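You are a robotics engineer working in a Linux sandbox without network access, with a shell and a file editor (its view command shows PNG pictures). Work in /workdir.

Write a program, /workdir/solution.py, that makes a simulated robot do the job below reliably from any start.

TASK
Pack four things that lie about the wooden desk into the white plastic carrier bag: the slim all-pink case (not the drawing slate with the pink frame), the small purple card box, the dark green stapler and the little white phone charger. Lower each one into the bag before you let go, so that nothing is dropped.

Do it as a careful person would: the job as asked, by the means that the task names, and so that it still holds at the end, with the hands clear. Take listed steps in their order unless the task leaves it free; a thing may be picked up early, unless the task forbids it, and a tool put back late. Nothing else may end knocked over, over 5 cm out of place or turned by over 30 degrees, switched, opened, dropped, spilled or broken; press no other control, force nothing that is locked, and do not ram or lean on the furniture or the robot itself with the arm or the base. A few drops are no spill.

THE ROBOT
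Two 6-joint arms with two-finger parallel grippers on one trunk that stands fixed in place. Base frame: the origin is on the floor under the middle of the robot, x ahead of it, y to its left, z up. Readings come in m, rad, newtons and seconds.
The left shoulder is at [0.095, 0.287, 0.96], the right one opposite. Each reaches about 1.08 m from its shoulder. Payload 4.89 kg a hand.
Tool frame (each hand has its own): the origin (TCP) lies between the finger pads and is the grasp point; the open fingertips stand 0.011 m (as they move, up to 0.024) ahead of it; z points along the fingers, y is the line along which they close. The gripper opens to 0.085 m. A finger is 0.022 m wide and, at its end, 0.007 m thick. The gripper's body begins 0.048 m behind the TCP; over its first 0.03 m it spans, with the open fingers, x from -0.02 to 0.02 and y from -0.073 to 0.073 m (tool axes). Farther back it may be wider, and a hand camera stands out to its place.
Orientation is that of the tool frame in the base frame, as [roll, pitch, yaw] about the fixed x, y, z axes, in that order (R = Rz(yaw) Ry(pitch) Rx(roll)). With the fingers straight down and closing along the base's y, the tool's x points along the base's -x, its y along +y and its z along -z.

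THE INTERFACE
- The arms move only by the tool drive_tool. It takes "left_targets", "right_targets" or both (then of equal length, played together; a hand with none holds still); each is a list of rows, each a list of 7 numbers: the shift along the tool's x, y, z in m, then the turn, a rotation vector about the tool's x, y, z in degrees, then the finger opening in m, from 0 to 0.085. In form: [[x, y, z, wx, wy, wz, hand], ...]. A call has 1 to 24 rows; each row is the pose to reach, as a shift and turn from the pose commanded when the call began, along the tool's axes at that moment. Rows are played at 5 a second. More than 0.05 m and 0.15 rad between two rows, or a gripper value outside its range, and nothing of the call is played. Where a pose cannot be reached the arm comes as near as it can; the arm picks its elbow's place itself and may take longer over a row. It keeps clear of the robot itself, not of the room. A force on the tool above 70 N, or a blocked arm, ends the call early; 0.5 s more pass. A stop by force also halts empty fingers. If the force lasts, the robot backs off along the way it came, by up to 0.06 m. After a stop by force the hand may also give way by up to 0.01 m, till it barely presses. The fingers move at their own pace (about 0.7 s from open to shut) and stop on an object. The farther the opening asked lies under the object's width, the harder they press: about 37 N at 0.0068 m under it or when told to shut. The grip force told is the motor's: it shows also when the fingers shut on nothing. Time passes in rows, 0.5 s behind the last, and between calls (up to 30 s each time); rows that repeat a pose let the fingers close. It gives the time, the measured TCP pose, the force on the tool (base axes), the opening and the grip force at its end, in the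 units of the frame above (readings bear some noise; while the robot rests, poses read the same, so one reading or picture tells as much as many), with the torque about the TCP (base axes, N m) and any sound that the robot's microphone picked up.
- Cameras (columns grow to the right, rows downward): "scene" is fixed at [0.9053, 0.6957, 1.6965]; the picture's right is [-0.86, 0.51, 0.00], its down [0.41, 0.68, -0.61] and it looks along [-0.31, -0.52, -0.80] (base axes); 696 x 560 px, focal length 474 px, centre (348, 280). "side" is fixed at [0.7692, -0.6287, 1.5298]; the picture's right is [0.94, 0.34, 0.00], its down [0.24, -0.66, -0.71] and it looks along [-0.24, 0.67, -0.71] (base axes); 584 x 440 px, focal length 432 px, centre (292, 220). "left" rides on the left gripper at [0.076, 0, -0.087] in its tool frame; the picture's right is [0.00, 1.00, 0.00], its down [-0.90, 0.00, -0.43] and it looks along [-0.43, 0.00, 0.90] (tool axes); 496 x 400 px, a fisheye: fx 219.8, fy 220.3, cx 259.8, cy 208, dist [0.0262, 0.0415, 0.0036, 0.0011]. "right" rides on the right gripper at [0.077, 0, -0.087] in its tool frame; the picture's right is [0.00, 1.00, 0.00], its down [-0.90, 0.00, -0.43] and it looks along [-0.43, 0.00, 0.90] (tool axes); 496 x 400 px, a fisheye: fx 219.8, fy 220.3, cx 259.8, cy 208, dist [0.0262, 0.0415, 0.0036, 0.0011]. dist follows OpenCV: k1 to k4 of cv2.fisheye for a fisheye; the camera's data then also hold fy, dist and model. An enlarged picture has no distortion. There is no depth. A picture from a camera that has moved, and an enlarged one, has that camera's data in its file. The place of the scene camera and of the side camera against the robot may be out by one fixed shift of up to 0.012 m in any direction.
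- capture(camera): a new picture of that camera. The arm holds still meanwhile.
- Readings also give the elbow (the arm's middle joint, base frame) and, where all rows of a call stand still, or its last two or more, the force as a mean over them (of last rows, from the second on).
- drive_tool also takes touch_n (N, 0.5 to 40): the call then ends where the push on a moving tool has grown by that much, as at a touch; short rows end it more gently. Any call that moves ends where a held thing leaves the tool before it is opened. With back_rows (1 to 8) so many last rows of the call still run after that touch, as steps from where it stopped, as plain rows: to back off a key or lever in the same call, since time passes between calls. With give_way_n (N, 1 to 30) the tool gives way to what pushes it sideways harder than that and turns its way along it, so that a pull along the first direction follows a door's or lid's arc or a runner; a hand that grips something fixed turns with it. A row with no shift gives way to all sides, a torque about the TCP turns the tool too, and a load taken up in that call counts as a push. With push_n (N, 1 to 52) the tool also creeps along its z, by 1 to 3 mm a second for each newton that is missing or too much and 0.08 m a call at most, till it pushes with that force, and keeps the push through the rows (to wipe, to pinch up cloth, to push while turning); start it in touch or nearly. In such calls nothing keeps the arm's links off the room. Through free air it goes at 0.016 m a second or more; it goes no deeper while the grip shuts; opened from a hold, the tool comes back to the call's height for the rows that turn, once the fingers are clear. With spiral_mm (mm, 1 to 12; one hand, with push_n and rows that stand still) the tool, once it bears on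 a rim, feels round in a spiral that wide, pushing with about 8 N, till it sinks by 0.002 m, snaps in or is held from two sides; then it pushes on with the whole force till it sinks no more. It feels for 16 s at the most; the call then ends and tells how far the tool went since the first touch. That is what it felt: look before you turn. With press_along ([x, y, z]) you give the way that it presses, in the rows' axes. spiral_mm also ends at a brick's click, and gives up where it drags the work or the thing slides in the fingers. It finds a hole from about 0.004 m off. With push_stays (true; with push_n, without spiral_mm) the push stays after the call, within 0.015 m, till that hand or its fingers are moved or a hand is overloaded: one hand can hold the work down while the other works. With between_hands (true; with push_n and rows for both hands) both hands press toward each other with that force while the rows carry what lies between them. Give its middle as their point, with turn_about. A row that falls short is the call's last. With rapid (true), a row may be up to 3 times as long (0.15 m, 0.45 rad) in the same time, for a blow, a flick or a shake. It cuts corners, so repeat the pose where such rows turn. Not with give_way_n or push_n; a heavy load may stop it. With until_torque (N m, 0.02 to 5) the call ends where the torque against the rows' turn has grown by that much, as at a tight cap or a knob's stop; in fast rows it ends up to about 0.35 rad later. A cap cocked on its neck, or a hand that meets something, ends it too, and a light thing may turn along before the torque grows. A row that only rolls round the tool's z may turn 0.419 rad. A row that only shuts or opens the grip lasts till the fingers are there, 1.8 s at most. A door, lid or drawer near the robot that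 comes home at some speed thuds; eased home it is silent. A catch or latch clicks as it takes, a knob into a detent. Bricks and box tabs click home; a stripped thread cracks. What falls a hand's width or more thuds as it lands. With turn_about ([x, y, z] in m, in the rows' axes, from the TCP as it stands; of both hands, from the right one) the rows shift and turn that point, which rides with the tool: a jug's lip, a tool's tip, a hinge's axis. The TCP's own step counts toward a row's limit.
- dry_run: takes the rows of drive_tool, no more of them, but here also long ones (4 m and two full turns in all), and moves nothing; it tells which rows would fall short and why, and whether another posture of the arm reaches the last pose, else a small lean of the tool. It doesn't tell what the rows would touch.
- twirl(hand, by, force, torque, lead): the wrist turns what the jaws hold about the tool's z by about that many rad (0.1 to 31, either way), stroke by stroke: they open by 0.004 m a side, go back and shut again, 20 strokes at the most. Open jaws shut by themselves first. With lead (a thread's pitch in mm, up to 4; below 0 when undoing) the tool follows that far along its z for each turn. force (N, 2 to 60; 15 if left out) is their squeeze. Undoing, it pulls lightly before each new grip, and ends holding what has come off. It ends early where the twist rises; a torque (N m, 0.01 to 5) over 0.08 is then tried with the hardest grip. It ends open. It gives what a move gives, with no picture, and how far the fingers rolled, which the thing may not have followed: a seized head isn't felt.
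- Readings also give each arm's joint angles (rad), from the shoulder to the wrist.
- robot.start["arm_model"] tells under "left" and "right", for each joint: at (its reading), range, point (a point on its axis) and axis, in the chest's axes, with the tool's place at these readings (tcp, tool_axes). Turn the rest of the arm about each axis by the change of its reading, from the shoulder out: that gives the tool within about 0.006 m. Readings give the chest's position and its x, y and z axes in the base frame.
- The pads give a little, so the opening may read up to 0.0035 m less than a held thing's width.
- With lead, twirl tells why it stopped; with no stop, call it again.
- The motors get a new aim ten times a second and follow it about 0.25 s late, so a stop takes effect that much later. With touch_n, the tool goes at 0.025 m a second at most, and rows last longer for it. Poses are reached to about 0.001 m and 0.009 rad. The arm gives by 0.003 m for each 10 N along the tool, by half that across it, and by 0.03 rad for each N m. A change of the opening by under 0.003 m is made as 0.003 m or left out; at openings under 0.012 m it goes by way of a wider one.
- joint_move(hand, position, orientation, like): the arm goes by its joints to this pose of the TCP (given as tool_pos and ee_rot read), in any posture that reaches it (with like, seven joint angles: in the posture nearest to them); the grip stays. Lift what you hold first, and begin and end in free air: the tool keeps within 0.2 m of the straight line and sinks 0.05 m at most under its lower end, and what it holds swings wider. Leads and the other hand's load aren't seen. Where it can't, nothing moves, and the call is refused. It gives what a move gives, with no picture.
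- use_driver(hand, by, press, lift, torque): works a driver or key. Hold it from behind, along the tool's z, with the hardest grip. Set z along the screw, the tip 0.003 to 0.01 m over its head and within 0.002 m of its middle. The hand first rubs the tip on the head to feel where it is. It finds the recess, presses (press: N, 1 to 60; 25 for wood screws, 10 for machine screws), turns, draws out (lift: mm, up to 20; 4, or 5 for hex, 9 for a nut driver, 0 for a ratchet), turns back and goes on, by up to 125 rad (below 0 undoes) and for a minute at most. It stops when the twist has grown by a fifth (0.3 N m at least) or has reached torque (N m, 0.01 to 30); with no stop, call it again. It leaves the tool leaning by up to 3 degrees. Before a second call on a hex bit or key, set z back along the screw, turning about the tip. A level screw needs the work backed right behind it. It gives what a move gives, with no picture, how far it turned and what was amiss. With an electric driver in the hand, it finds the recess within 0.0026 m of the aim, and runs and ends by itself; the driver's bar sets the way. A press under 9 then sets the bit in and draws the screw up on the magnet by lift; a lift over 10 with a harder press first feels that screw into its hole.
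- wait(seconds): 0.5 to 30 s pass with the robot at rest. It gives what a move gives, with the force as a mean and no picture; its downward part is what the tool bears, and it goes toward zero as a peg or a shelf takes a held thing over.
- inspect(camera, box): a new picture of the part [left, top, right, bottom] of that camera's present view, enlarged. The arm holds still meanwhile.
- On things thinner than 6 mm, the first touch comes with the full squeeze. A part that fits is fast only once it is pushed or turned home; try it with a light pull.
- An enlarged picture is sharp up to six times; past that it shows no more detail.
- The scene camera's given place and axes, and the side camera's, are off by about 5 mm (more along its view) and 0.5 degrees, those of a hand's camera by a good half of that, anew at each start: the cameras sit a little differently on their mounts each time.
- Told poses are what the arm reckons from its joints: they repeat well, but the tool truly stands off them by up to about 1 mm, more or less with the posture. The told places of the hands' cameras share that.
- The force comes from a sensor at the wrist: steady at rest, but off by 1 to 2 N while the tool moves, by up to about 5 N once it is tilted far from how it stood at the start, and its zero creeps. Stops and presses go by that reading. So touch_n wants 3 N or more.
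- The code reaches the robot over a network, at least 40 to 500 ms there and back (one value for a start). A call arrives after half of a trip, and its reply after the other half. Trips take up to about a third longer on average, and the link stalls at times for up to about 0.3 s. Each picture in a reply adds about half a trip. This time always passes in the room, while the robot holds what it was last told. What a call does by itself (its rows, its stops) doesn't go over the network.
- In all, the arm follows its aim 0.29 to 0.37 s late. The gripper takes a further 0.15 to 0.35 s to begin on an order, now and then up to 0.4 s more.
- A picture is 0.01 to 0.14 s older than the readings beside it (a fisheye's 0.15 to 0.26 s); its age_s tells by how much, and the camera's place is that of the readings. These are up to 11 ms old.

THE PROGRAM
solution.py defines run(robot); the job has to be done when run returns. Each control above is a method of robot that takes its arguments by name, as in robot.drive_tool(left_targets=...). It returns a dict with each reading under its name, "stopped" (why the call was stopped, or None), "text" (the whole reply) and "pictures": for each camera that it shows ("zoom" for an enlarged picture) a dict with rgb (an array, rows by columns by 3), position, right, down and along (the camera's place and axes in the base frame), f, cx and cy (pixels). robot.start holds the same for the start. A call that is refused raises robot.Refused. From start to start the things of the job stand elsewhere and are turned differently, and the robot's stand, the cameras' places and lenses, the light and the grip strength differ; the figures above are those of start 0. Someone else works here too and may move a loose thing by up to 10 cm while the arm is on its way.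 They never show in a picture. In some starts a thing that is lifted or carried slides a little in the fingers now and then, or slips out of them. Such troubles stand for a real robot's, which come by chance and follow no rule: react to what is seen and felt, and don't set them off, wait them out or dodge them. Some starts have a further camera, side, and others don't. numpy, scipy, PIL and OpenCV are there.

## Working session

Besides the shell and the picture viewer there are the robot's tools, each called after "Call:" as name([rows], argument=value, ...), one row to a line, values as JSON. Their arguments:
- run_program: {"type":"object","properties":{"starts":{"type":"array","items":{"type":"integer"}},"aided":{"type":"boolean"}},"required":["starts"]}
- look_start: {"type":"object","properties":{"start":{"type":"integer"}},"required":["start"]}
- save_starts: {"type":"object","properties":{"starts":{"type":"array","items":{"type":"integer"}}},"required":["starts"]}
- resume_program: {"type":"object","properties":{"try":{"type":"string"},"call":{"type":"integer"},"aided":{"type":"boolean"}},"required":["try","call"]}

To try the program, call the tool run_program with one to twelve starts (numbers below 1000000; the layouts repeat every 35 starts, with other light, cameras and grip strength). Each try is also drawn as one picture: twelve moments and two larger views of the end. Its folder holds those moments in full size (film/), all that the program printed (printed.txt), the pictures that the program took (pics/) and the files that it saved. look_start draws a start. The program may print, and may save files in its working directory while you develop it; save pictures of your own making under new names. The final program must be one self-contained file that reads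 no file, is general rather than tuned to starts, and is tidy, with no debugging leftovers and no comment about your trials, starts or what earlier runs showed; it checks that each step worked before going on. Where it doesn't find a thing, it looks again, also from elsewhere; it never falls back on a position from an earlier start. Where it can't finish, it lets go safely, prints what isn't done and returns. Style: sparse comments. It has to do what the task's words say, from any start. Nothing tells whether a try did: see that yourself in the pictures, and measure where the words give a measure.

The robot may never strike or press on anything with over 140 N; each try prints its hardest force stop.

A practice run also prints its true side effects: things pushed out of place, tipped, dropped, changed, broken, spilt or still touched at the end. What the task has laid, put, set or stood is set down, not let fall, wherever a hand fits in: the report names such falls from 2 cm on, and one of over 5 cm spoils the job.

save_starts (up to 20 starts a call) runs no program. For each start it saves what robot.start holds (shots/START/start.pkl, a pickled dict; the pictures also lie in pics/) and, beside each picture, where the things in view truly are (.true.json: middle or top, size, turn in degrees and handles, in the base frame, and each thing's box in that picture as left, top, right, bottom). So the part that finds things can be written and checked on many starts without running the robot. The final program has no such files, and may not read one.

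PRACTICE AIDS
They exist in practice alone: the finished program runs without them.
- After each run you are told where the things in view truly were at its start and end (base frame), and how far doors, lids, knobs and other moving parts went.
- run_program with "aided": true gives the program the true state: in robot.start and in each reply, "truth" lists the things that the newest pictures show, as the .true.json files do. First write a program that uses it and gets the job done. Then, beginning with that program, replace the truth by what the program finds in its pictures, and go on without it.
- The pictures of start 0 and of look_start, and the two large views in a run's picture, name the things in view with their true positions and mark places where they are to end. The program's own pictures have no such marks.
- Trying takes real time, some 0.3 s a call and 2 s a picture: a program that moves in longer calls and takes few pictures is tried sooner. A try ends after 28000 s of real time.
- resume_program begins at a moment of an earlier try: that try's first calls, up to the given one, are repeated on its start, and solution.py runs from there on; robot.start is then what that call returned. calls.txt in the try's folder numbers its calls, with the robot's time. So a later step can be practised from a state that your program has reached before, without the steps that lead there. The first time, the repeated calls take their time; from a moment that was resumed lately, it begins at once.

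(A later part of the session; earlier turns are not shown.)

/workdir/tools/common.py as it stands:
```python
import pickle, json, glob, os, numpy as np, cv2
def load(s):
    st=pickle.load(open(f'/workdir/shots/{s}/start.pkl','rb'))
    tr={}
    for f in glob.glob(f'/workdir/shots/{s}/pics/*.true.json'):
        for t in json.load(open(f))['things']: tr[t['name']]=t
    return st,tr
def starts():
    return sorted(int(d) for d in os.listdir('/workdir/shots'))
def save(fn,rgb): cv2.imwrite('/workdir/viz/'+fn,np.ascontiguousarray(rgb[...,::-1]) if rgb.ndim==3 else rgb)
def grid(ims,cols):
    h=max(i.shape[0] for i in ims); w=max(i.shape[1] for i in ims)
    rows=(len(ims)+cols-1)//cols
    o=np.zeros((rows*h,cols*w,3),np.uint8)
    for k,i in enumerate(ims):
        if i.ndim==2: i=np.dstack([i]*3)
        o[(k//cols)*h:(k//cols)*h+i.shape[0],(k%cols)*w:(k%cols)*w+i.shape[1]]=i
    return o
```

```bash
cd /workdir/tools; cat > list.py <<'E'
from common import *
seen={}
for s in starts():
    st,tr=load(s)
    b=np.array(tr['white carrier bag']['centre']); off=np.round(b-[0.646,0.032,0.778],2)
    r=f"{s:3d} {'side' if 'side' in st['pictures'] else '    '} off{off[:2]} "
    for n in ['toy harmonica case','card box','stapler','phone charger']:
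        t=tr.get(n)
        r+= f"| {t['centre'][0]-off[0]:.3f} {t['centre'][1]-off[1]:.3f} {t['centre'][2]:.3f} {t['yaw']:5.0f} " if t else '| none '
    for n,t in tr.items():
        if n not in seen: seen[n]=(s,off,t)
    print(r)
for n,v in seen.items(): print(v)
E
python3 list.py; cat > m.py <<'E'
from common import *
import sys
cam=sys.argv[1]; ss=[int(a) for a in sys.argv[3:]]
save(f'm_{cam}.png',grid([load(s)[0]['pictures'][cam]['rgb'] for s in ss],int(sys.argv[2])))
E
python3 m.py scene 3 1 2 3 4 5 6; python3 m.py right 3 1 2 3 4 5 6 7 8 9;  python3 m.py left 3 1 2 3 4 5 6 7 8 9
```

```text
  0 side off[0. 0.] | 0.578 -0.180 0.738   -90 | 0.765 0.543 0.760   -18 | 0.626 0.407 0.762   106 | 0.723 -0.269 0.736   -85 
  1 side off[0.1 0. ] | 0.578 -0.180 0.738   -90 | 0.744 0.485 0.760     5 | 0.630 0.370 0.762   -90 | 0.666 -0.281 0.736    98 
  2 side off[0.1 0. ] | 0.578 -0.180 0.738   -90 | 0.729 0.550 0.760    39 | 0.630 0.370 0.762   -90 | 0.723 -0.269 0.736   -85 
  3 side off[0.   0.05] | 0.578 -0.180 0.738   -90 | 0.759 0.487 0.760    20 | 0.630 0.370 0.762   -90 | 0.723 -0.269 0.736   -85 
  4 side off[0.05 0.05] | 0.578 -0.180 0.738   -90 | 0.663 0.528 0.760  -132 | 0.630 0.370 0.762   -90 | 0.593 -0.275 0.736  -101 
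  5 side off[0.05 0.  ] | 0.578 -0.180 0.738   -90 | 0.692 0.485 0.760   162 | 0.630 0.370 0.762   -90 | 0.723 -0.269 0.736   -85 
  6 side off[0.05 0.  ] | 0.578 -0.180 0.738   -90 | 0.666 0.578 0.760   142 | 0.782 0.510 0.762  -101 | 0.595 -0.278 0.736    95 
  7 side off[0.05 0.  ] | 0.578 -0.180 0.738   -90 | 0.655 0.578 0.760    35 | 0.630 0.370 0.762   -90 | 0.670 -0.282 0.736   -90 
  8 side off[0.05 0.  ] | 0.578 -0.180 0.738   -90 | 0.650 0.547 0.760   -54 | 0.630 0.370 0.762   -90 | 0.723 -0.269 0.736   -85 
  9 side off[0.05 0.  ] | 0.578 -0.180 0.738   -90 | 0.772 0.508 0.760   180 | 0.690 0.507 0.762   -98 | 0.723 -0.269 0.736   -85 
 10 side off[0. 0.] | 0.578 -0.180 0.738   -90 | 0.705 0.535 0.760   152 | 0.630 0.370 0.762   -90 | 0.645 -0.281 0.736   -71 
 11 side off[0. 0.] | 0.578 -0.180 0.738   -90 | 0.776 0.554 0.760    28 | 0.621 0.349 0.762    97 | 0.723 -0.269 0.736   -85 
 12 side off[0.05 0.05] | 0.578 -0.180 0.738   -90 | 0.645 0.525 0.760  -168 | 0.630 0.370 0.762   -90 | 0.723 -0.269 0.736   -85 
 13 side off[0.05 0.  ] | 0.578 -0.180 0.738   -90 | 0.650 0.554 0.760   137 | 0.630 0.370 0.762   -90 | 0.723 -0.269 0.736   -85 
 14 side off[0. 0.] | 0.578 -0.180 0.738   -90 | 0.695 0.531 0.760    44 | 0.617 0.318 0.762    89 | 0.715 -0.280 0.736  -116 
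 15 side off[0.05 0.05] | 0.578 -0.180 0.738   -90 | 0.684 0.556 0.760    72 | 0.633 0.333 0.762    86 | 0.723 -0.269 0.736   -85 
 16 side off[0.05 0.  ] | 0.578 -0.180 0.738   -90 | 0.737 0.494 0.760   -85 | 0.630 0.527 0.762   117 | 0.579 -0.282 0.736   -82 
 17 side off[0. 0.] | 0.578 -0.180 0.738   -90 | 0.670 0.533 0.760    10 | 0.630 0.370 0.762   -90 | 0.657 -0.283 0.736    77 
 18 side off[0.1 0. ] | 0.578 -0.180 0.738   -90 | 0.644 0.532 0.760   173 | 0.619 0.382 0.762    81 | 0.723 -0.269 0.736   -85 
 19 side off[0. 0.] | 0.578 -0.180 0.738   -90 | 0.724 0.578 0.760  -172 | 0.651 0.490 0.762    -4 | 0.723 -0.269 0.736   -85 
 20 side off[0.1 0. ] | 0.578 -0.180 0.738   -90 | 0.762 0.513 0.760  -104 | 0.630 0.370 0.762   -90 | 0.591 -0.280 0.736   120 
 21 side off[0.05 0.  ] | 0.578 -0.180 0.738   -90 | 0.643 0.570 0.760  -166 | 0.774 0.525 0.762    32 | 0.723 -0.269 0.736   -85 
 22 side off[0. 0.] | 0.578 -0.180 0.738   -90 | 0.630 0.581 0.760  -155 | 0.630 0.370 0.762   -90 | 0.672 -0.281 0.736    66 
 23 side off[0.05 0.  ] | 0.578 -0.180 0.738   -90 | 0.701 0.549 0.760   -89 | 0.785 0.497 0.762  -108 | 0.723 -0.269 0.736   -85 
 24 side off[0. 0.] | 0.578 -0.180 0.738   -90 | 0.704 0.573 0.760    49 | 0.744 0.451 0.762     5 | 0.639 -0.284 0.736   -84 
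 25 side off[0.05 0.  ] | 0.578 -0.180 0.738   -90 | 0.638 0.513 0.760   -99 | 0.630 0.370 0.762   -90 | 0.723 -0.269 0.736   -85 
 26 side off[0.05 0.05] | 0.578 -0.180 0.738   -90 | 0.678 0.574 0.760   168 | 0.630 0.370 0.762   -90 | 0.723 -0.269 0.736   -85 
 27 side off[0.05 0.  ] | 0.578 -0.180 0.738   -90 | 0.717 0.549 0.760  -118 | 0.630 0.370 0.762   -90 | 0.723 -0.269 0.736   -85 
 28 side off[0.1 0. ] | 0.578 -0.180 0.738   -90 | 0.753 0.588 0.760   -89 | 0.622 0.455 0.762   -88 | 0.723 -0.269 0.736   -85 
 29 side off[0.05 0.  ] | 0.578 -0.180 0.738   -90 | 0.779 0.514 0.760    -6 | 0.627 0.345 0.762   -76 | 0.723 -0.269 0.736   -85 
 30 side off[0.05 0.  ] | 0.578 -0.180 0.738   -90 | 0.744 0.519 0.760   -60 | 0.630 0.370 0.762   -90 | 0.723 -0.269 0.736   -85 
 31 side off[0.1 0. ] | 0.578 -0.180 0.738   -90 | 0.775 0.537 0.760  -163 | 0.662 0.513 0.762    77 | 0.723 -0.269 0.736   -85 
 32 side off[0.05 0.  ] | 0.578 -0.180 0.738   -90 | 0.648 0.573 0.760   136 | 0.630 0.370 0.762   -90 | 0.723 -0.269 0.736   -85 
 33 side off[0.1 0. ] | 0.578 -0.180 0.738   -90 | 0.792 0.464 0.760    -4 | 0.694 0.520 0.762    98 | 0.723 -0.269 0.736   -85 
 34 side off[0.   0.05] | 0.578 -0.180 0.738   -90 | 0.687 0.578 0.760   -45 | 0.630 0.325 0.762   -85 | 0.723 -0.269 0.736   -85 
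(0, array([0., 0., 0.]), {'name': 'toy harmonica case', 'centre': [0.578, -0.18, 0.738], 'size': [0.105, 0.039, 0.02], 'yaw': -90.0, 'tilt': 0, 'foot_top_z': [0.728, 0.748], 'box': [31, 142, 61, 161]})
(0, array([0., 0., 0.]), {'name': 'white carrier bag', 'centre': [0.646, 0.032, 0.778], 'corners': [[0.788, 0.014, 0.741], [0.687, 0.163, 0.778], [0.487, 0.105, 0.821], [0.576, -0.095, 0.771]], 'top_z': 0.915, 'box': [42, 91, 158, 225]})
(0, array([0., 0., 0.]), {'name': 'card box', 'centre': [0.765, 0.543, 0.76], 'size': [0.09, 0.06, 0.02], 'yaw': -18.0, 'tilt': 0, 'foot_top_z': [0.75, 0.77], 'box': [292, 194, 331, 237]})
(0, array([0., 0., 0.]), {'name': 'stapler', 'centre': [0.626, 0.407, 0.762], 'size': [0.118, 0.03, 0.024], 'yaw': 106.0, 'tilt': 0, 'foot_top_z': [0.75, 0.774], 'box': [223, 141, 280, 159]})
(0, array([0., 0., 0.]), {'name': 'phone charger', 'centre': [0.723, -0.269, 0.736], 'size': [0.034, 0.056, 0.022], 'yaw': -85.0, 'tilt': 0, 'foot_top_z': [0.725, 0.747], 'box': [34, 189, 50, 207]})
(0, array([0., 0., 0.]), {'name': 'green stapler arm', 'centre': [0.625, 0.41, 0.783], 'handles': [[0.615, 0.446, 0.793]], 'moves': 'turns', 'axis': [-0.96, -0.27, 0.0], 'pivot': [0.639, 0.361, 0.77], 'now': -0.0, 'shut_open': [0.0, 6.0], 'box': [222, 145, 281, 171]})
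(0, array([0., 0., 0.]), {'name': 'computer mouse', 'centre': [0.735, 0.365, 0.769], 'size': [0.062, 0.112, 0.037], 'yaw': 70.0, 'tilt': 0, 'foot_top_z': [0.75, 0.787], 'box': [218, 179, 250, 226]})
(0, array([0., 0., 0.]), {'name': 'laptop lid', 'centre': [0.711, 0.45, 0.747], 'handles': [[0.596, 0.444, 0.747]], 'moves': 'turns', 'axis': [-0.05, 1.0, 0.0], 'pivot': [0.829, 0.456, 0.743], 'now': -0.0, 'shut_open': [0.0, 125.0], 'box': [188, 138, 349, 238]})
(0, array([0., 0., 0.]), {'name': 'laptop', 'centre': [0.715, 0.45, 0.733], 'size': [0.345, 0.24, 0.016], 'yaw': -87.0, 'tilt': 0, 'foot_top_z': [0.725, 0.741], 'box': [190, 137, 347, 238]})
(10, array([0., 0., 0.]), {'name': 'drawing slate', 'centre': [0.665, -0.195, 0.733], 'size': [0.07, 0.125, 0.011], 'yaw': -82.0, 'tilt': 0, 'foot_top_z': [0.728, 0.739], 'box': [72, 189, 97, 227]})
(10, array([0., 0., 0.]), {'name': 'grey writing pad', 'centre': [0.65, -0.141, 0.726], 'size': [0.2, 0.19, 0.003], 'yaw': -90.0, 'tilt': 0, 'foot_top_z': [0.725, 0.728], 'box': [68, 172, 128, 231]})
(10, array([0., 0., 0.]), {'name': 'eraser', 'centre': [0.81, -0.255, 0.805], 'size': [0.045, 0.022, 0.012], 'yaw': -75.0, 'tilt': 0, 'foot_top_z': [0.799, 0.811]})
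(17, array([0., 0., 0.]), {'name': 'upper mini drawer', 'centre': [0.844, -0.265, 0.812], 'handles': [[0.759, -0.265, 0.825]], 'moves': 'slides', 'axis': [-1.0, 0.0, 0.0], 'now': 0.0, 'shut_open': [0.0, 0.105], 'box': [66, 249, 104, 266]})
```

View /workdir/viz/m_scene.png

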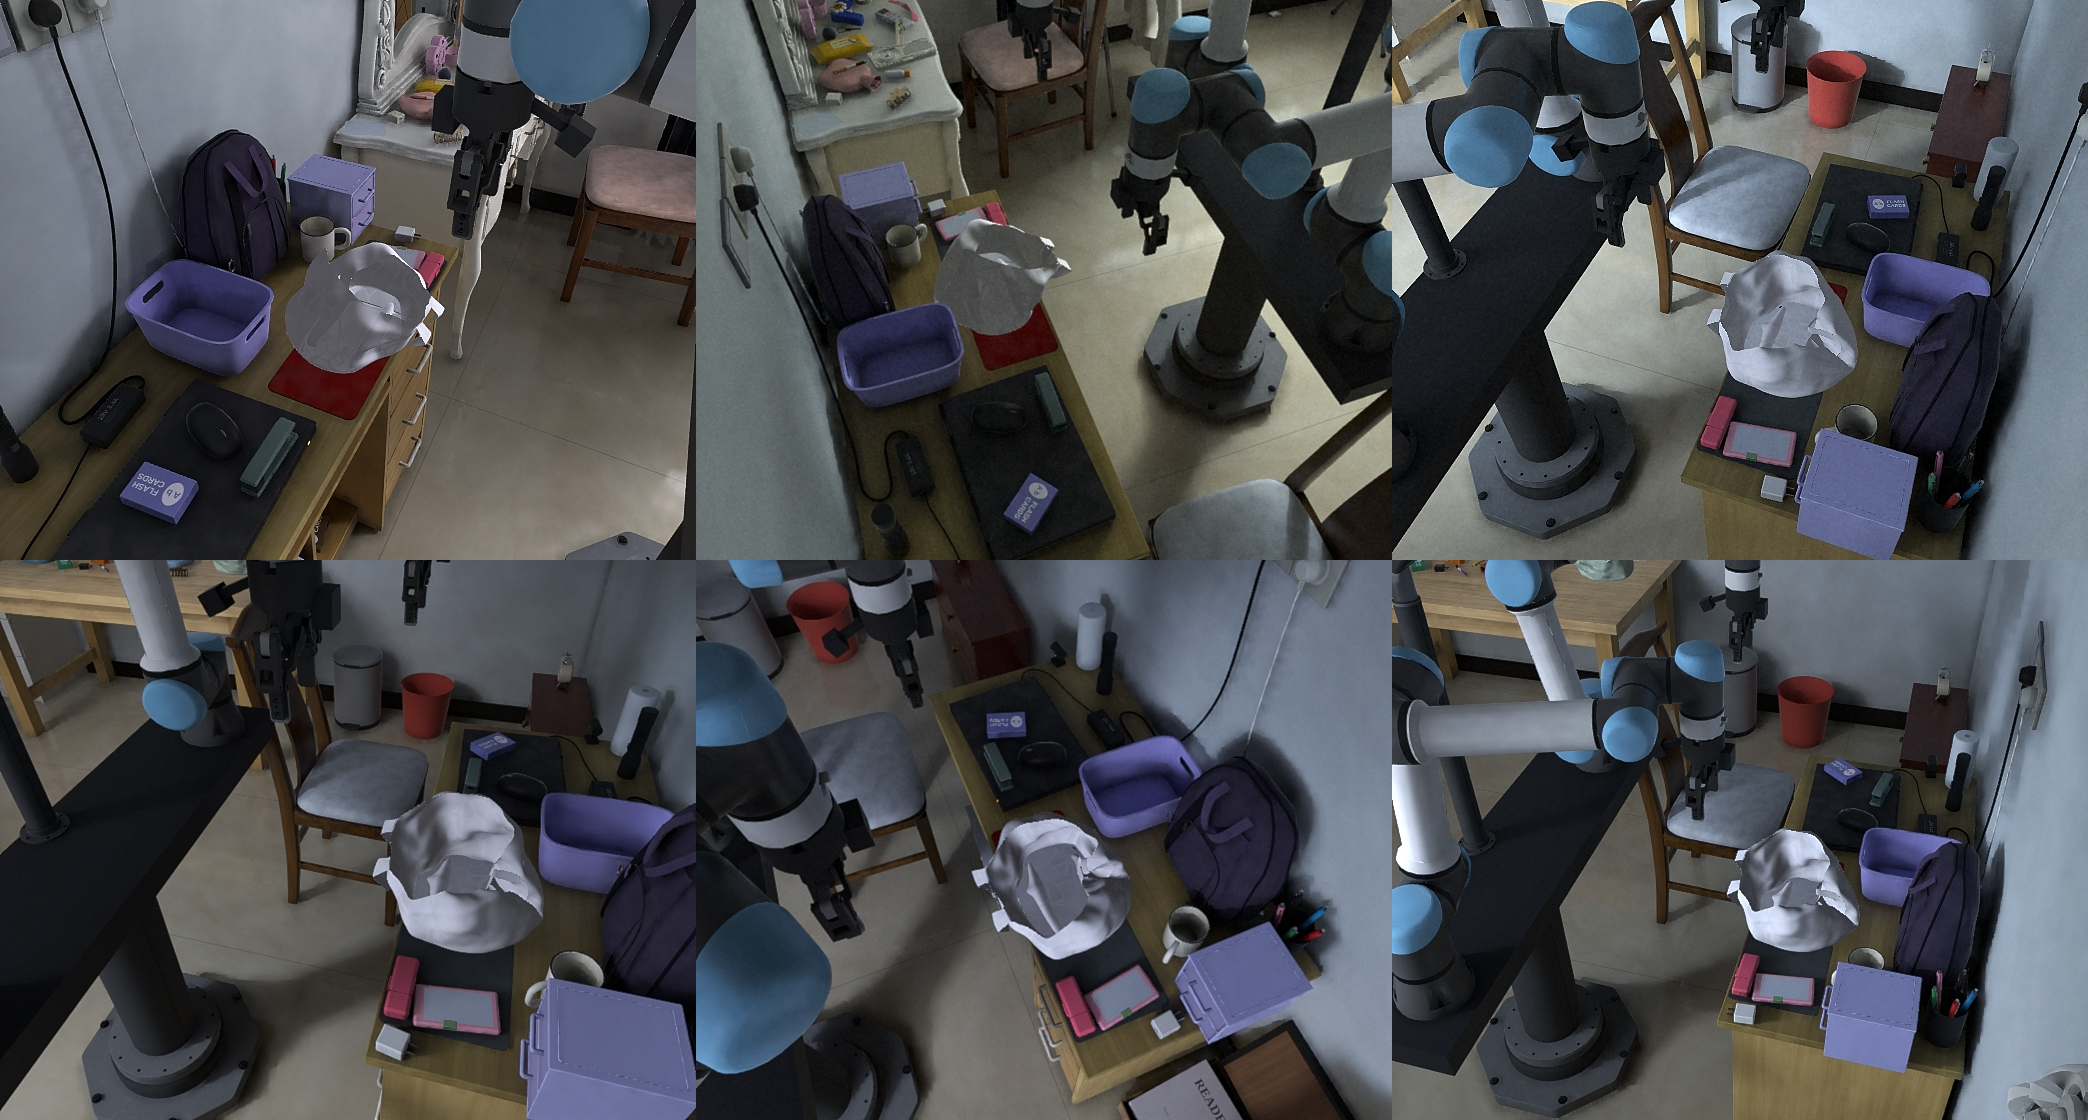

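View /workdir/viz/m_right.png

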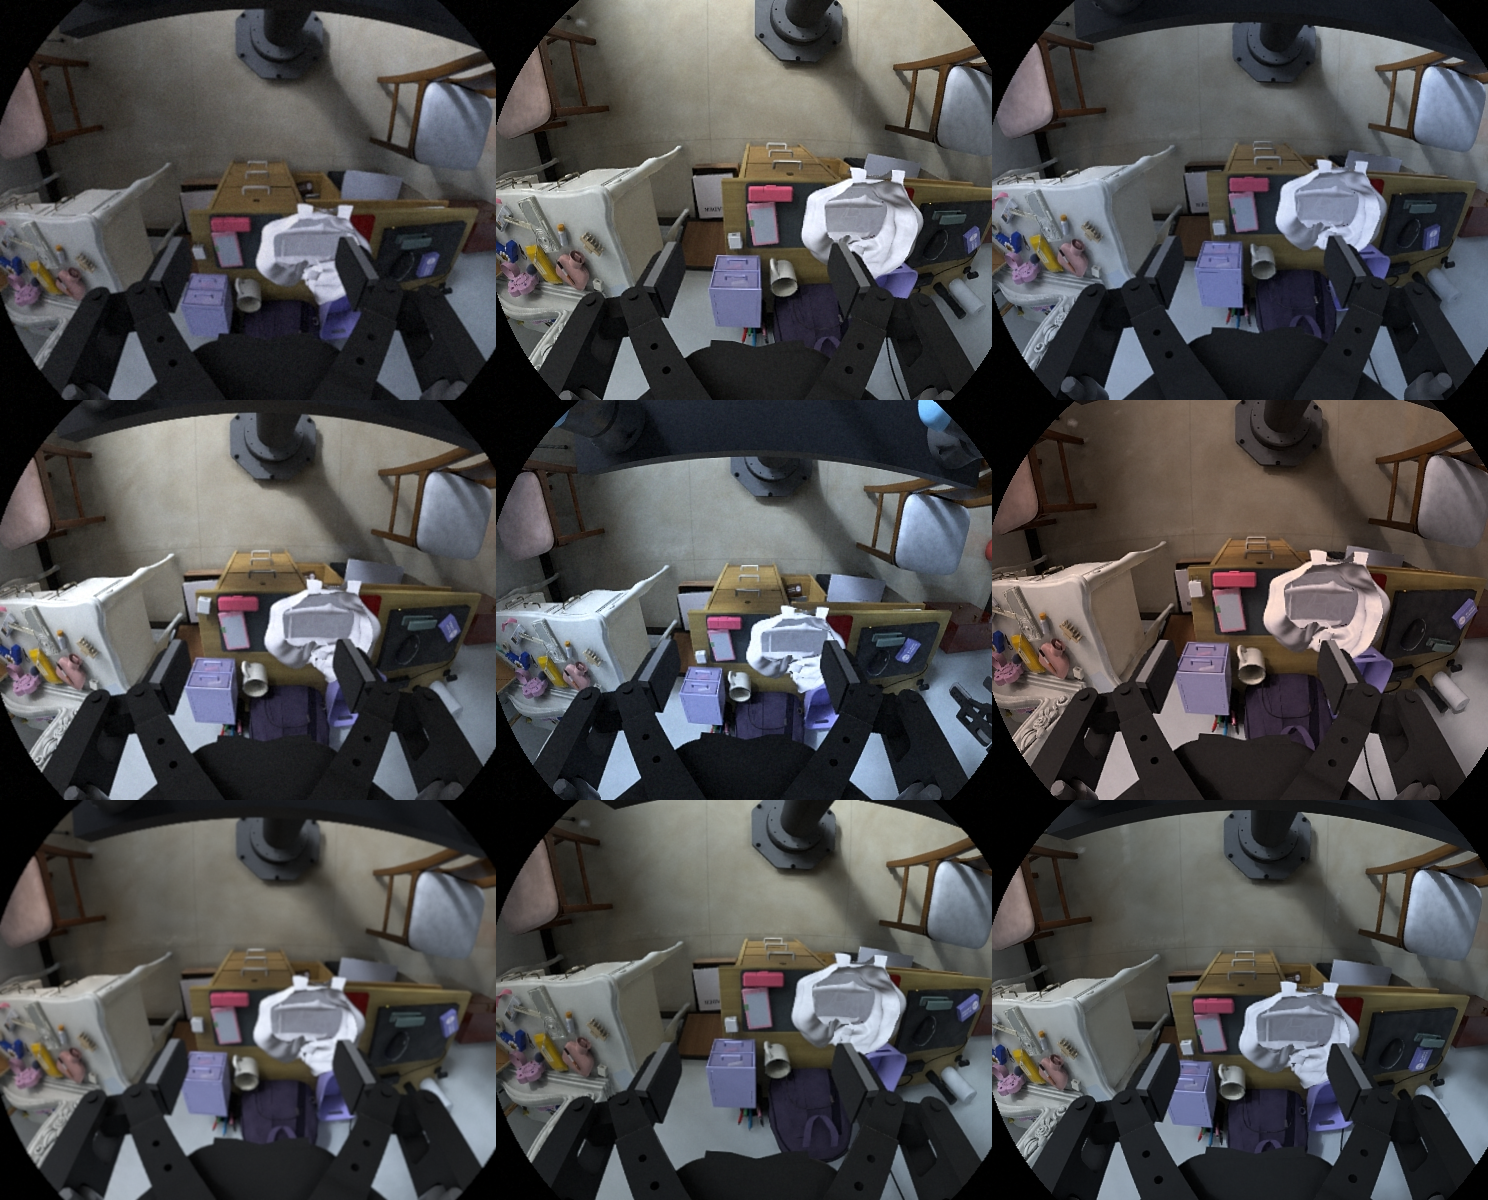

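```bash
cd /workdir; cat > tools/explore_base.py <<'E'
import numpy as np, cv2, pickle
from scipy.spatial.transform import Rotation as Rot
def down(yaw, tilt=0):
    return Rot.from_euler('z',yaw).as_matrix()@Rot.from_euler('y',tilt).as_matrix()@np.diag([-1.,1,-1])
class R:
    def __init__(s,robot):
        s.r=robot; s.last=robot.start
        s.p={h:np.array(robot.start[h+'_tool_pos']) for h in('left','right')}
        s.R={h:Rot.from_euler('xyz',robot.start[h+'_ee_rot']).as_matrix() for h in('left','right')}
        s.g={h:0.085 for h in('left','right')}
        s.log=[]
    def go(s,h,p,Rm=None,g=None,step=0.04,**kw):
        p=np.array(p,float); Rm=s.R[h] if Rm is None else Rm; g=s.g[h] if g is None else g
        while True:
            d=s.R[h].T@(p-s.p[h]); w=Rot.from_matrix(s.R[h].T@Rm).as_rotvec()
            n=max(1,int(np.ceil(max(np.linalg.norm(d)/step,np.linalg.norm(w)/0.14))))
            m=min(n,24)
            rows=[[*map(float,d*k/n),*map(float,np.degrees(w*k/n)),g] for k in range(1,m+1)]
            o=s.r.drive_tool(**{h+'_targets':rows},**kw); s.last=o
            s.p[h]=s.p[h]+s.R[h]@d*m/n; s.R[h]=s.R[h]@Rot.from_rotvec(w*m/n).as_matrix(); s.g[h]=g
            if o['stopped']:
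                print('STOP',o['text']); s.p[h]=np.array(o[h+'_tool_pos']); s.R[h]=Rot.from_euler('xyz',o[h+'_ee_rot']).as_matrix(); break
            if m==n: break
        print(h,'->',np.round(p,4),'at',o[h+'_tool_pos'],o[h+'_ee_rot'],'F',o[h+'_force'],'w',o[h+'_grip_width'],'t',o['time'],list(o.get('pictures',{})))
        return o
    def cap(s,c):
        o=s.r.capture(camera=c); s.log.append(o); return o
    def zoom(s,c,box):
        o=s.r.inspect(camera=c,box=box); s.log.append(o); return o
E
cat tools/explore_base.py > solution.py; cat >> solution.py <<'E'
def run(robot):
    r=R(robot)
    o=r.go('right',[0.66,0.03,1.08],down(0))
    print(o['text']); print(o.keys())
    o=r.cap('right'); print(o['text']); print(o.keys())
    o=r.zoom('right',[130,60,390,320]); print(o['text']); print({k:(v if k!='rgb' else v.shape) for k,v in o['pictures']['zoom'].items()})
    r.go('right',[0.72,0.03,1.08],down(0)); r.zoom('right',[130,30,390,290])
    r.go('right',[0.72,0.09,1.08],down(0)); r.zoom('right',[100,30,360,290])
    r.go('right',[0.72,-0.03,1.08],down(0)); r.zoom('right',[160,30,420,290])
    r.go('right',[0.66,-0.22,1.0],down(0)); r.cap('right'); r.zoom('right',[160,60,360,260])
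    r.go('right',[0.66,-0.22,0.9],down(0)); r.cap('right'); r.zoom('right',[130,30,390,290])
    r.go('left',[0.72,0.46,1.0],down(0)); r.cap('left'); r.zoom('left',[130,30,390,290])
    r.zoom('side',[260,160,440,340])
    r.zoom('scene',[220,200,400,380])
    r.zoom('side',[250,290,400,420])
    pickle.dump(r.log,open('log.pkl','wb'))
E
```

```text
(no output)
```

Call:
run_program(starts=[0], aided=true)

```text
start 0: the program ran to its end; ended at 24 s after 21 calls; force stops 0; side effects: none; picture: runs/003_start0/film.png
truly, at the start (base frame, m): toy harmonica case middle [0.578, -0.18, 0.738], turned -90.0 degrees; white carrier bag middle [0.646, 0.032, 0.778]; card box middle [0.765, 0.543, 0.76], turned -18.0 degrees; stapler middle [0.626, 0.407, 0.762], turned 106.0 degrees; phone charger middle [0.723, -0.269, 0.736], turned -85.0 degrees; green stapler arm middle [0.625, 0.41, 0.783], turned to -0.0 degrees (shut 0.0, open 6.0); computer mouse middle [0.735, 0.365, 0.769], turned 70.0 degrees; laptop lid middle [0.711, 0.45, 0.747], turned to -0.0 degrees (shut 0.0, open 125.0); laptop middle [0.715, 0.45, 0.733], turned -87.0 degrees
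truly, at the end (base frame, m): toy harmonica case middle [0.578, -0.18, 0.738], turned -90.0 degrees; white carrier bag middle [0.646, 0.032, 0.778]; card box middle [0.765, 0.543, 0.76], turned -18.0 degrees; stapler middle [0.626, 0.407, 0.762], turned 106.0 degrees; phone charger middle [0.723, -0.269, 0.736], turned -85.0 degrees; drawing slate middle [0.665, -0.195, 0.733], turned -82.0 degrees; eraser middle [0.81, -0.255, 0.805], turned -75.0 degrees; grey writing pad middle [0.65, -0.141, 0.726], turned -90.0 degrees; upper mini drawer middle [0.844, -0.265, 0.812], slid to 0.0 (shut 0.0, open 0.105); enamel mug middle [0.806, -0.147, 0.765], turned -150.0 degrees; eraser middle [0.81, -0.275, 0.742], turned -75.0 degrees; mini drawer chest middle [0.85, -0.265, 0.792], turned -90.0 degrees; green stapler arm middle [0.625, 0.41, 0.783], turned to -0.0 degrees (shut 0.0, open 6.0); lower mini drawer middle [0.844, -0.265, 0.749], slid to 0.0 (shut 0.0, open 0.105); laptop lid middle [0.711, 0.45, 0.747], turned to -0.0 degrees (shut 0.0, open 125.0); computer mouse middle [0.735, 0.365, 0.769], turned 70.0 degrees
truly, parts that move: green stapler arm turns from 0 (shut) to 6 (open) degrees: -0 at the start, -0 to -0 on the way, -0 at the end; laptop lid turns from 0 (shut) to 125 (open) degrees: -0 at the start, -0 to -0 on the way, -0 at the end; upper mini drawer slides from 0 (shut) to 105 (open) mm: 0 at the start, 0 to 0 on the way, 0 at the end; lower mini drawer slides from 0 (shut) to 105 (open) mm: 0 at the start, 0 to 0 on the way, 0 at the end
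right -> [0.66 0.03 1.08] at [0.6599, 0.0303, 1.0801] [-3.14, 0.0, 3.141] F [0.3, 0.2, 0.5] w 0.0851 t 2.6 []
time: 2.6
left_tool_pos: [0.6073, 0.4252, 1.1279]
left_ee_rot: [3.14, -0.001, 3.141]
left_force: [-0.1, 0.1, -0.1]
left_ft_torque: [-0.05, 0.01, 0.03]
left_grip_width: 0.0851
left_gripper_force: 0.1
left_joint angles: [-0.257, 0.093, 0.0, 1.513, 1.604, 1.573, -0.255]
left_elbow: [0.0988, 0.4229, 1.383]
right_tool_pos: [0.6599, 0.0303, 1.0801]
right_ee_rot: [-3.14, 0.0, 3.141]
right_force: [0.3, 0.2, 0.5]
right_ft_torque: [-0.03, 0.01, 0.01]
right_grip_width: 0.0851
right_gripper_force: 0.0
right_joint angles: [0.464, 0.62, 0.0, 0.911, 1.529, 1.573, 0.464]
right_elbow: [0.2769, -0.303, 1.3061]
right joints allow a turn about the tool's z of: [2.443, -3.491]
chest position: [0.0002, 0.0, 0.9599]
chest axes: [[1.0, 0.0001, -0.0001], [-0.0001, 1.0, 0.0], [0.0001, 0.0, 1.0]]
dict_keys(['stopped', 'text', 'time', 'left_tool_pos', 'left_ee_rot', 'left_force', 'left_ft_torque', 'left_grip_width', 'left_gripper_force', 'left_joint angles', 'left_elbow', 'right_tool_pos', 'right_ee_rot', 'right_force', 'right_ft_torque', 'right_grip_width', 'right_gripper_force', 'right_joint angles', 'right_elbow', "right joints allow a turn about the tool's z of", 'chest position', 'chest axes', 'truth', 'pictures'])
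taken
dict_keys(['stopped', 'text', 'taken', 'truth', 'pictures'])
1.48 times; it has an f, cx and cy of its own
{'position': array([0.5831, 0.0296, 1.1659]), 'right': array([0.0011, 1.    , 0.0013]), 'down': array([ 0.902 , -0.0016,  0.4315]), 'along': array([ 4.315e-01,  7.000e-04, -9.021e-01]), 'f': 324.6, 'cx': 247.4, 'cy': 288.7, 'age_s': 0.243, 'rgb': (496, 496, 3)}
right -> [0.72 0.03 1.08] at [0.7195, 0.03, 1.0801] [3.141, 0.0, 3.141] F [-0.4, -0.2, 0.3] w 0.0851 t 5.4 []
right -> [0.72 0.09 1.08] at [0.7197, 0.0896, 1.0801] [3.141, 0.002, 3.141] F [0.0, -0.4, 0.0] w 0.0851 t 7.6 []
right -> [ 0.72 -0.03  1.08] at [0.7202, -0.0294, 1.0801] [3.141, 0.002, 3.141] F [-0.1, 0.4, -0.3] w 0.0851 t 10.9 []
right -> [ 0.66 -0.22  1.  ] at [0.6598, -0.2199, 0.9996] [3.138, 0.002, 3.141] F [-0.4, -0.4, 0.0] w 0.0851 t 13.9 []
right -> [ 0.66 -0.22  0.9 ] at [0.661, -0.2197, 0.8995] [-3.141, 0.002, -3.141] F [-0.3, -0.4, 0.4] w 0.0851 t 16.9 []
left -> [0.72 0.46 1.  ] at [0.7205, 0.46, 1.0001] [-3.142, -0.002, 3.141] F [0.2, -0.5, 1.2] w 0.0851 t 20.3 []
```

```bash
cd /workdir; ls -R runs/003_start0; cat runs/003_start0/calls.txt; cd tools; cat > mp.py <<'E'
from common import *
import sys
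out=sys.argv[1]; cols=int(sys.argv[2])
ims=[cv2.imread(f)[...,::-1].copy() for f in sys.argv[3:]]
for i,f in zip(ims,sys.argv[3:]): cv2.putText(i,os.path.basename(f)[:-4],(3,14),0,0.5,(255,255,0),1)
save(out,grid(ims,cols))
E
python3 mp.py a.png 4 $(ls ../runs/003_start0/pics/*.png | grep -v 000_)
```

```text
runs/003_start0:
calls.txt
film
film.png
log.pkl
pics
printed.txt
solution.py

runs/003_start0/film:
00_0s.png
01_0s.png
02_5s.png
03_5s.png
04_11s.png
05_11s.png
06_17s.png
07_17s.png
08_22s.png
09_22s.png
10_24s.png
11_24s.png

runs/003_start0/pics:
000_left.json
000_left.png
000_right.json
000_right.png
000_scene.json
000_scene.png
000_side.json
000_side.png
002_right.json
002_right.png
003_zoom.json
003_zoom.png
006_zoom.json
006_zoom.png
008_zoom.json
008_zoom.png
011_zoom.json
011_zoom.png
013_right.json
013_right.png
014_zoom.json
014_zoom.png
017_right.json
017_right.png
018_zoom.json
018_zoom.png
020_left.json
020_left.png
021_zoom.json
021_zoom.png
022_zoom.json
022_zoom.png
024_zoom.json
024_zoom.png
025_zoom.json
025_zoom.png
1 2.6 s drive_tool
2 3.0 s capture
3 3.7 s inspect
4 5.4 s drive_tool
5 5.8 s inspect
6 7.6 s drive_tool
7 8.0 s inspect
8 10.9 s drive_tool
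9 11.3 s inspect
10 13.9 s drive_tool
11 14.3 s capture
12 14.9 s inspect
13 16.9 s drive_tool
14 17.3 s capture
15 18.0 s inspect
16 20.3 s drive_tool
17 20.8 s capture
18 21.4 s inspect
19 22.0 s inspect
20 22.7 s inspect
21 23.3 s inspect
```

View /workdir/viz/a.png

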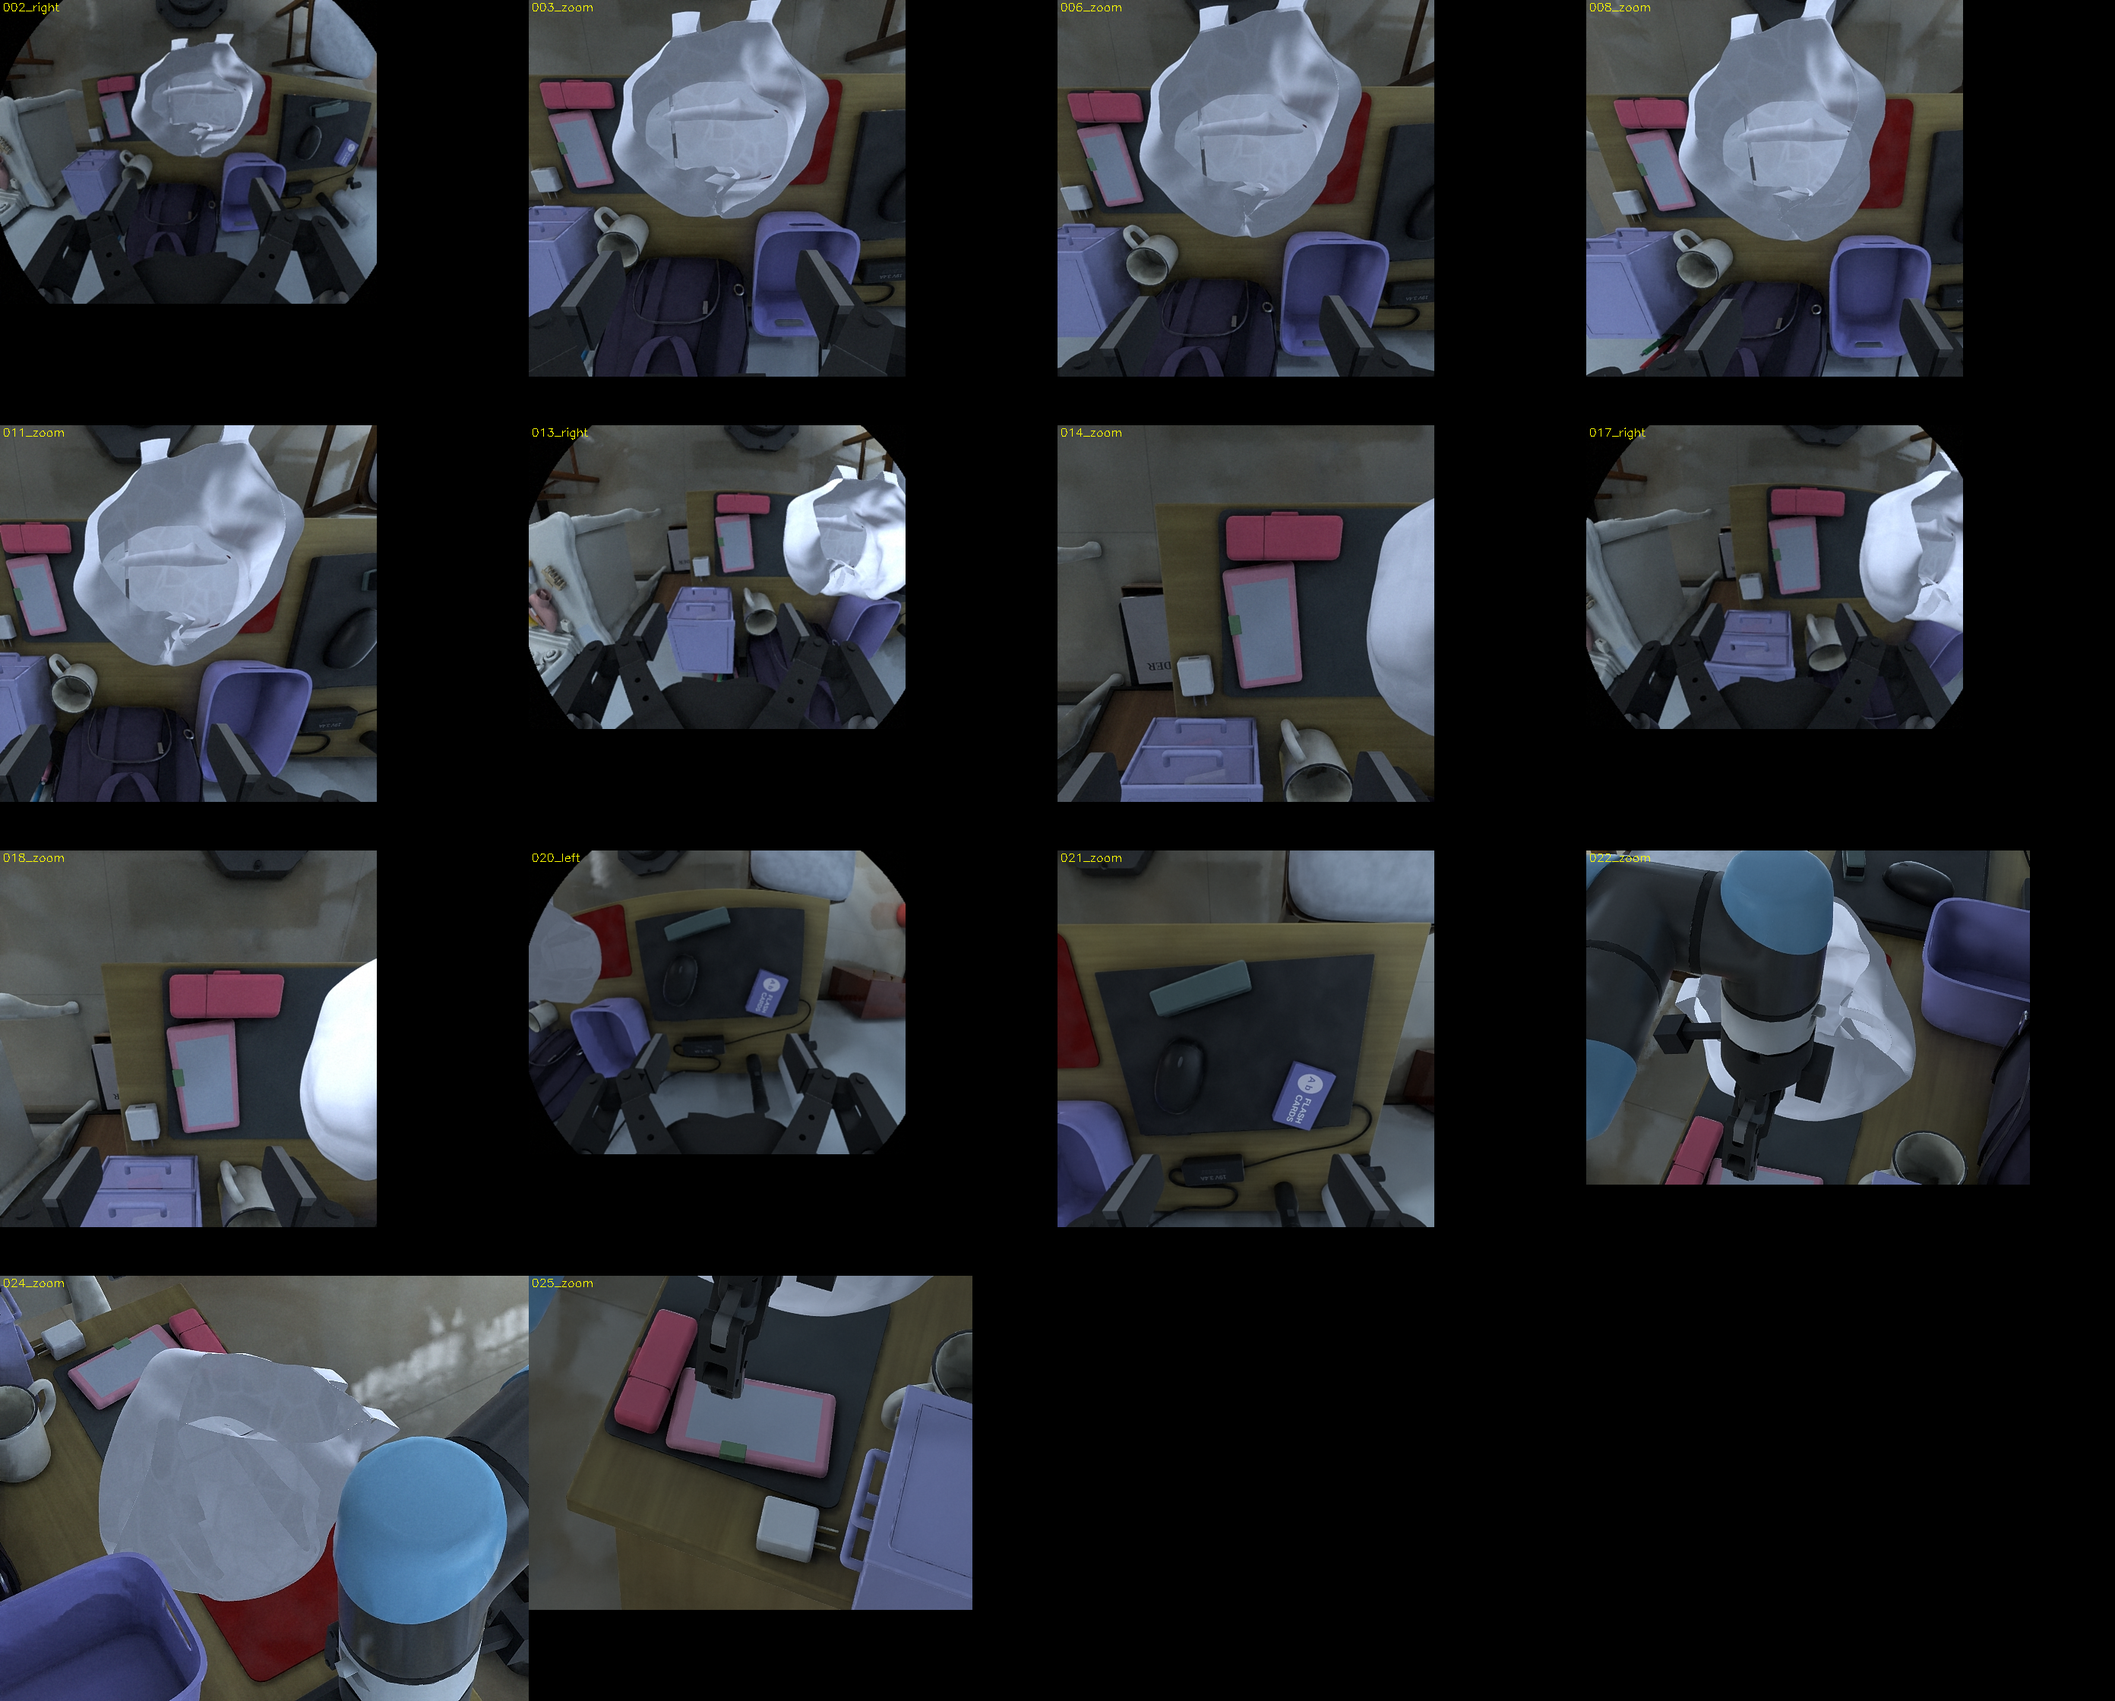

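```bash
cd /workdir/tools; python3 - <<'E'
from common import *
ims=[cv2.resize(cv2.imread(f'../runs/003_start0/pics/{n}_zoom.png')[...,::-1],None,fx=1.6,fy=1.6,interpolation=cv2.INTER_CUBIC) for n in ['003','006','008','011']]
save('a.png',grid(ims,2))
E
```

```text
(no output)
```

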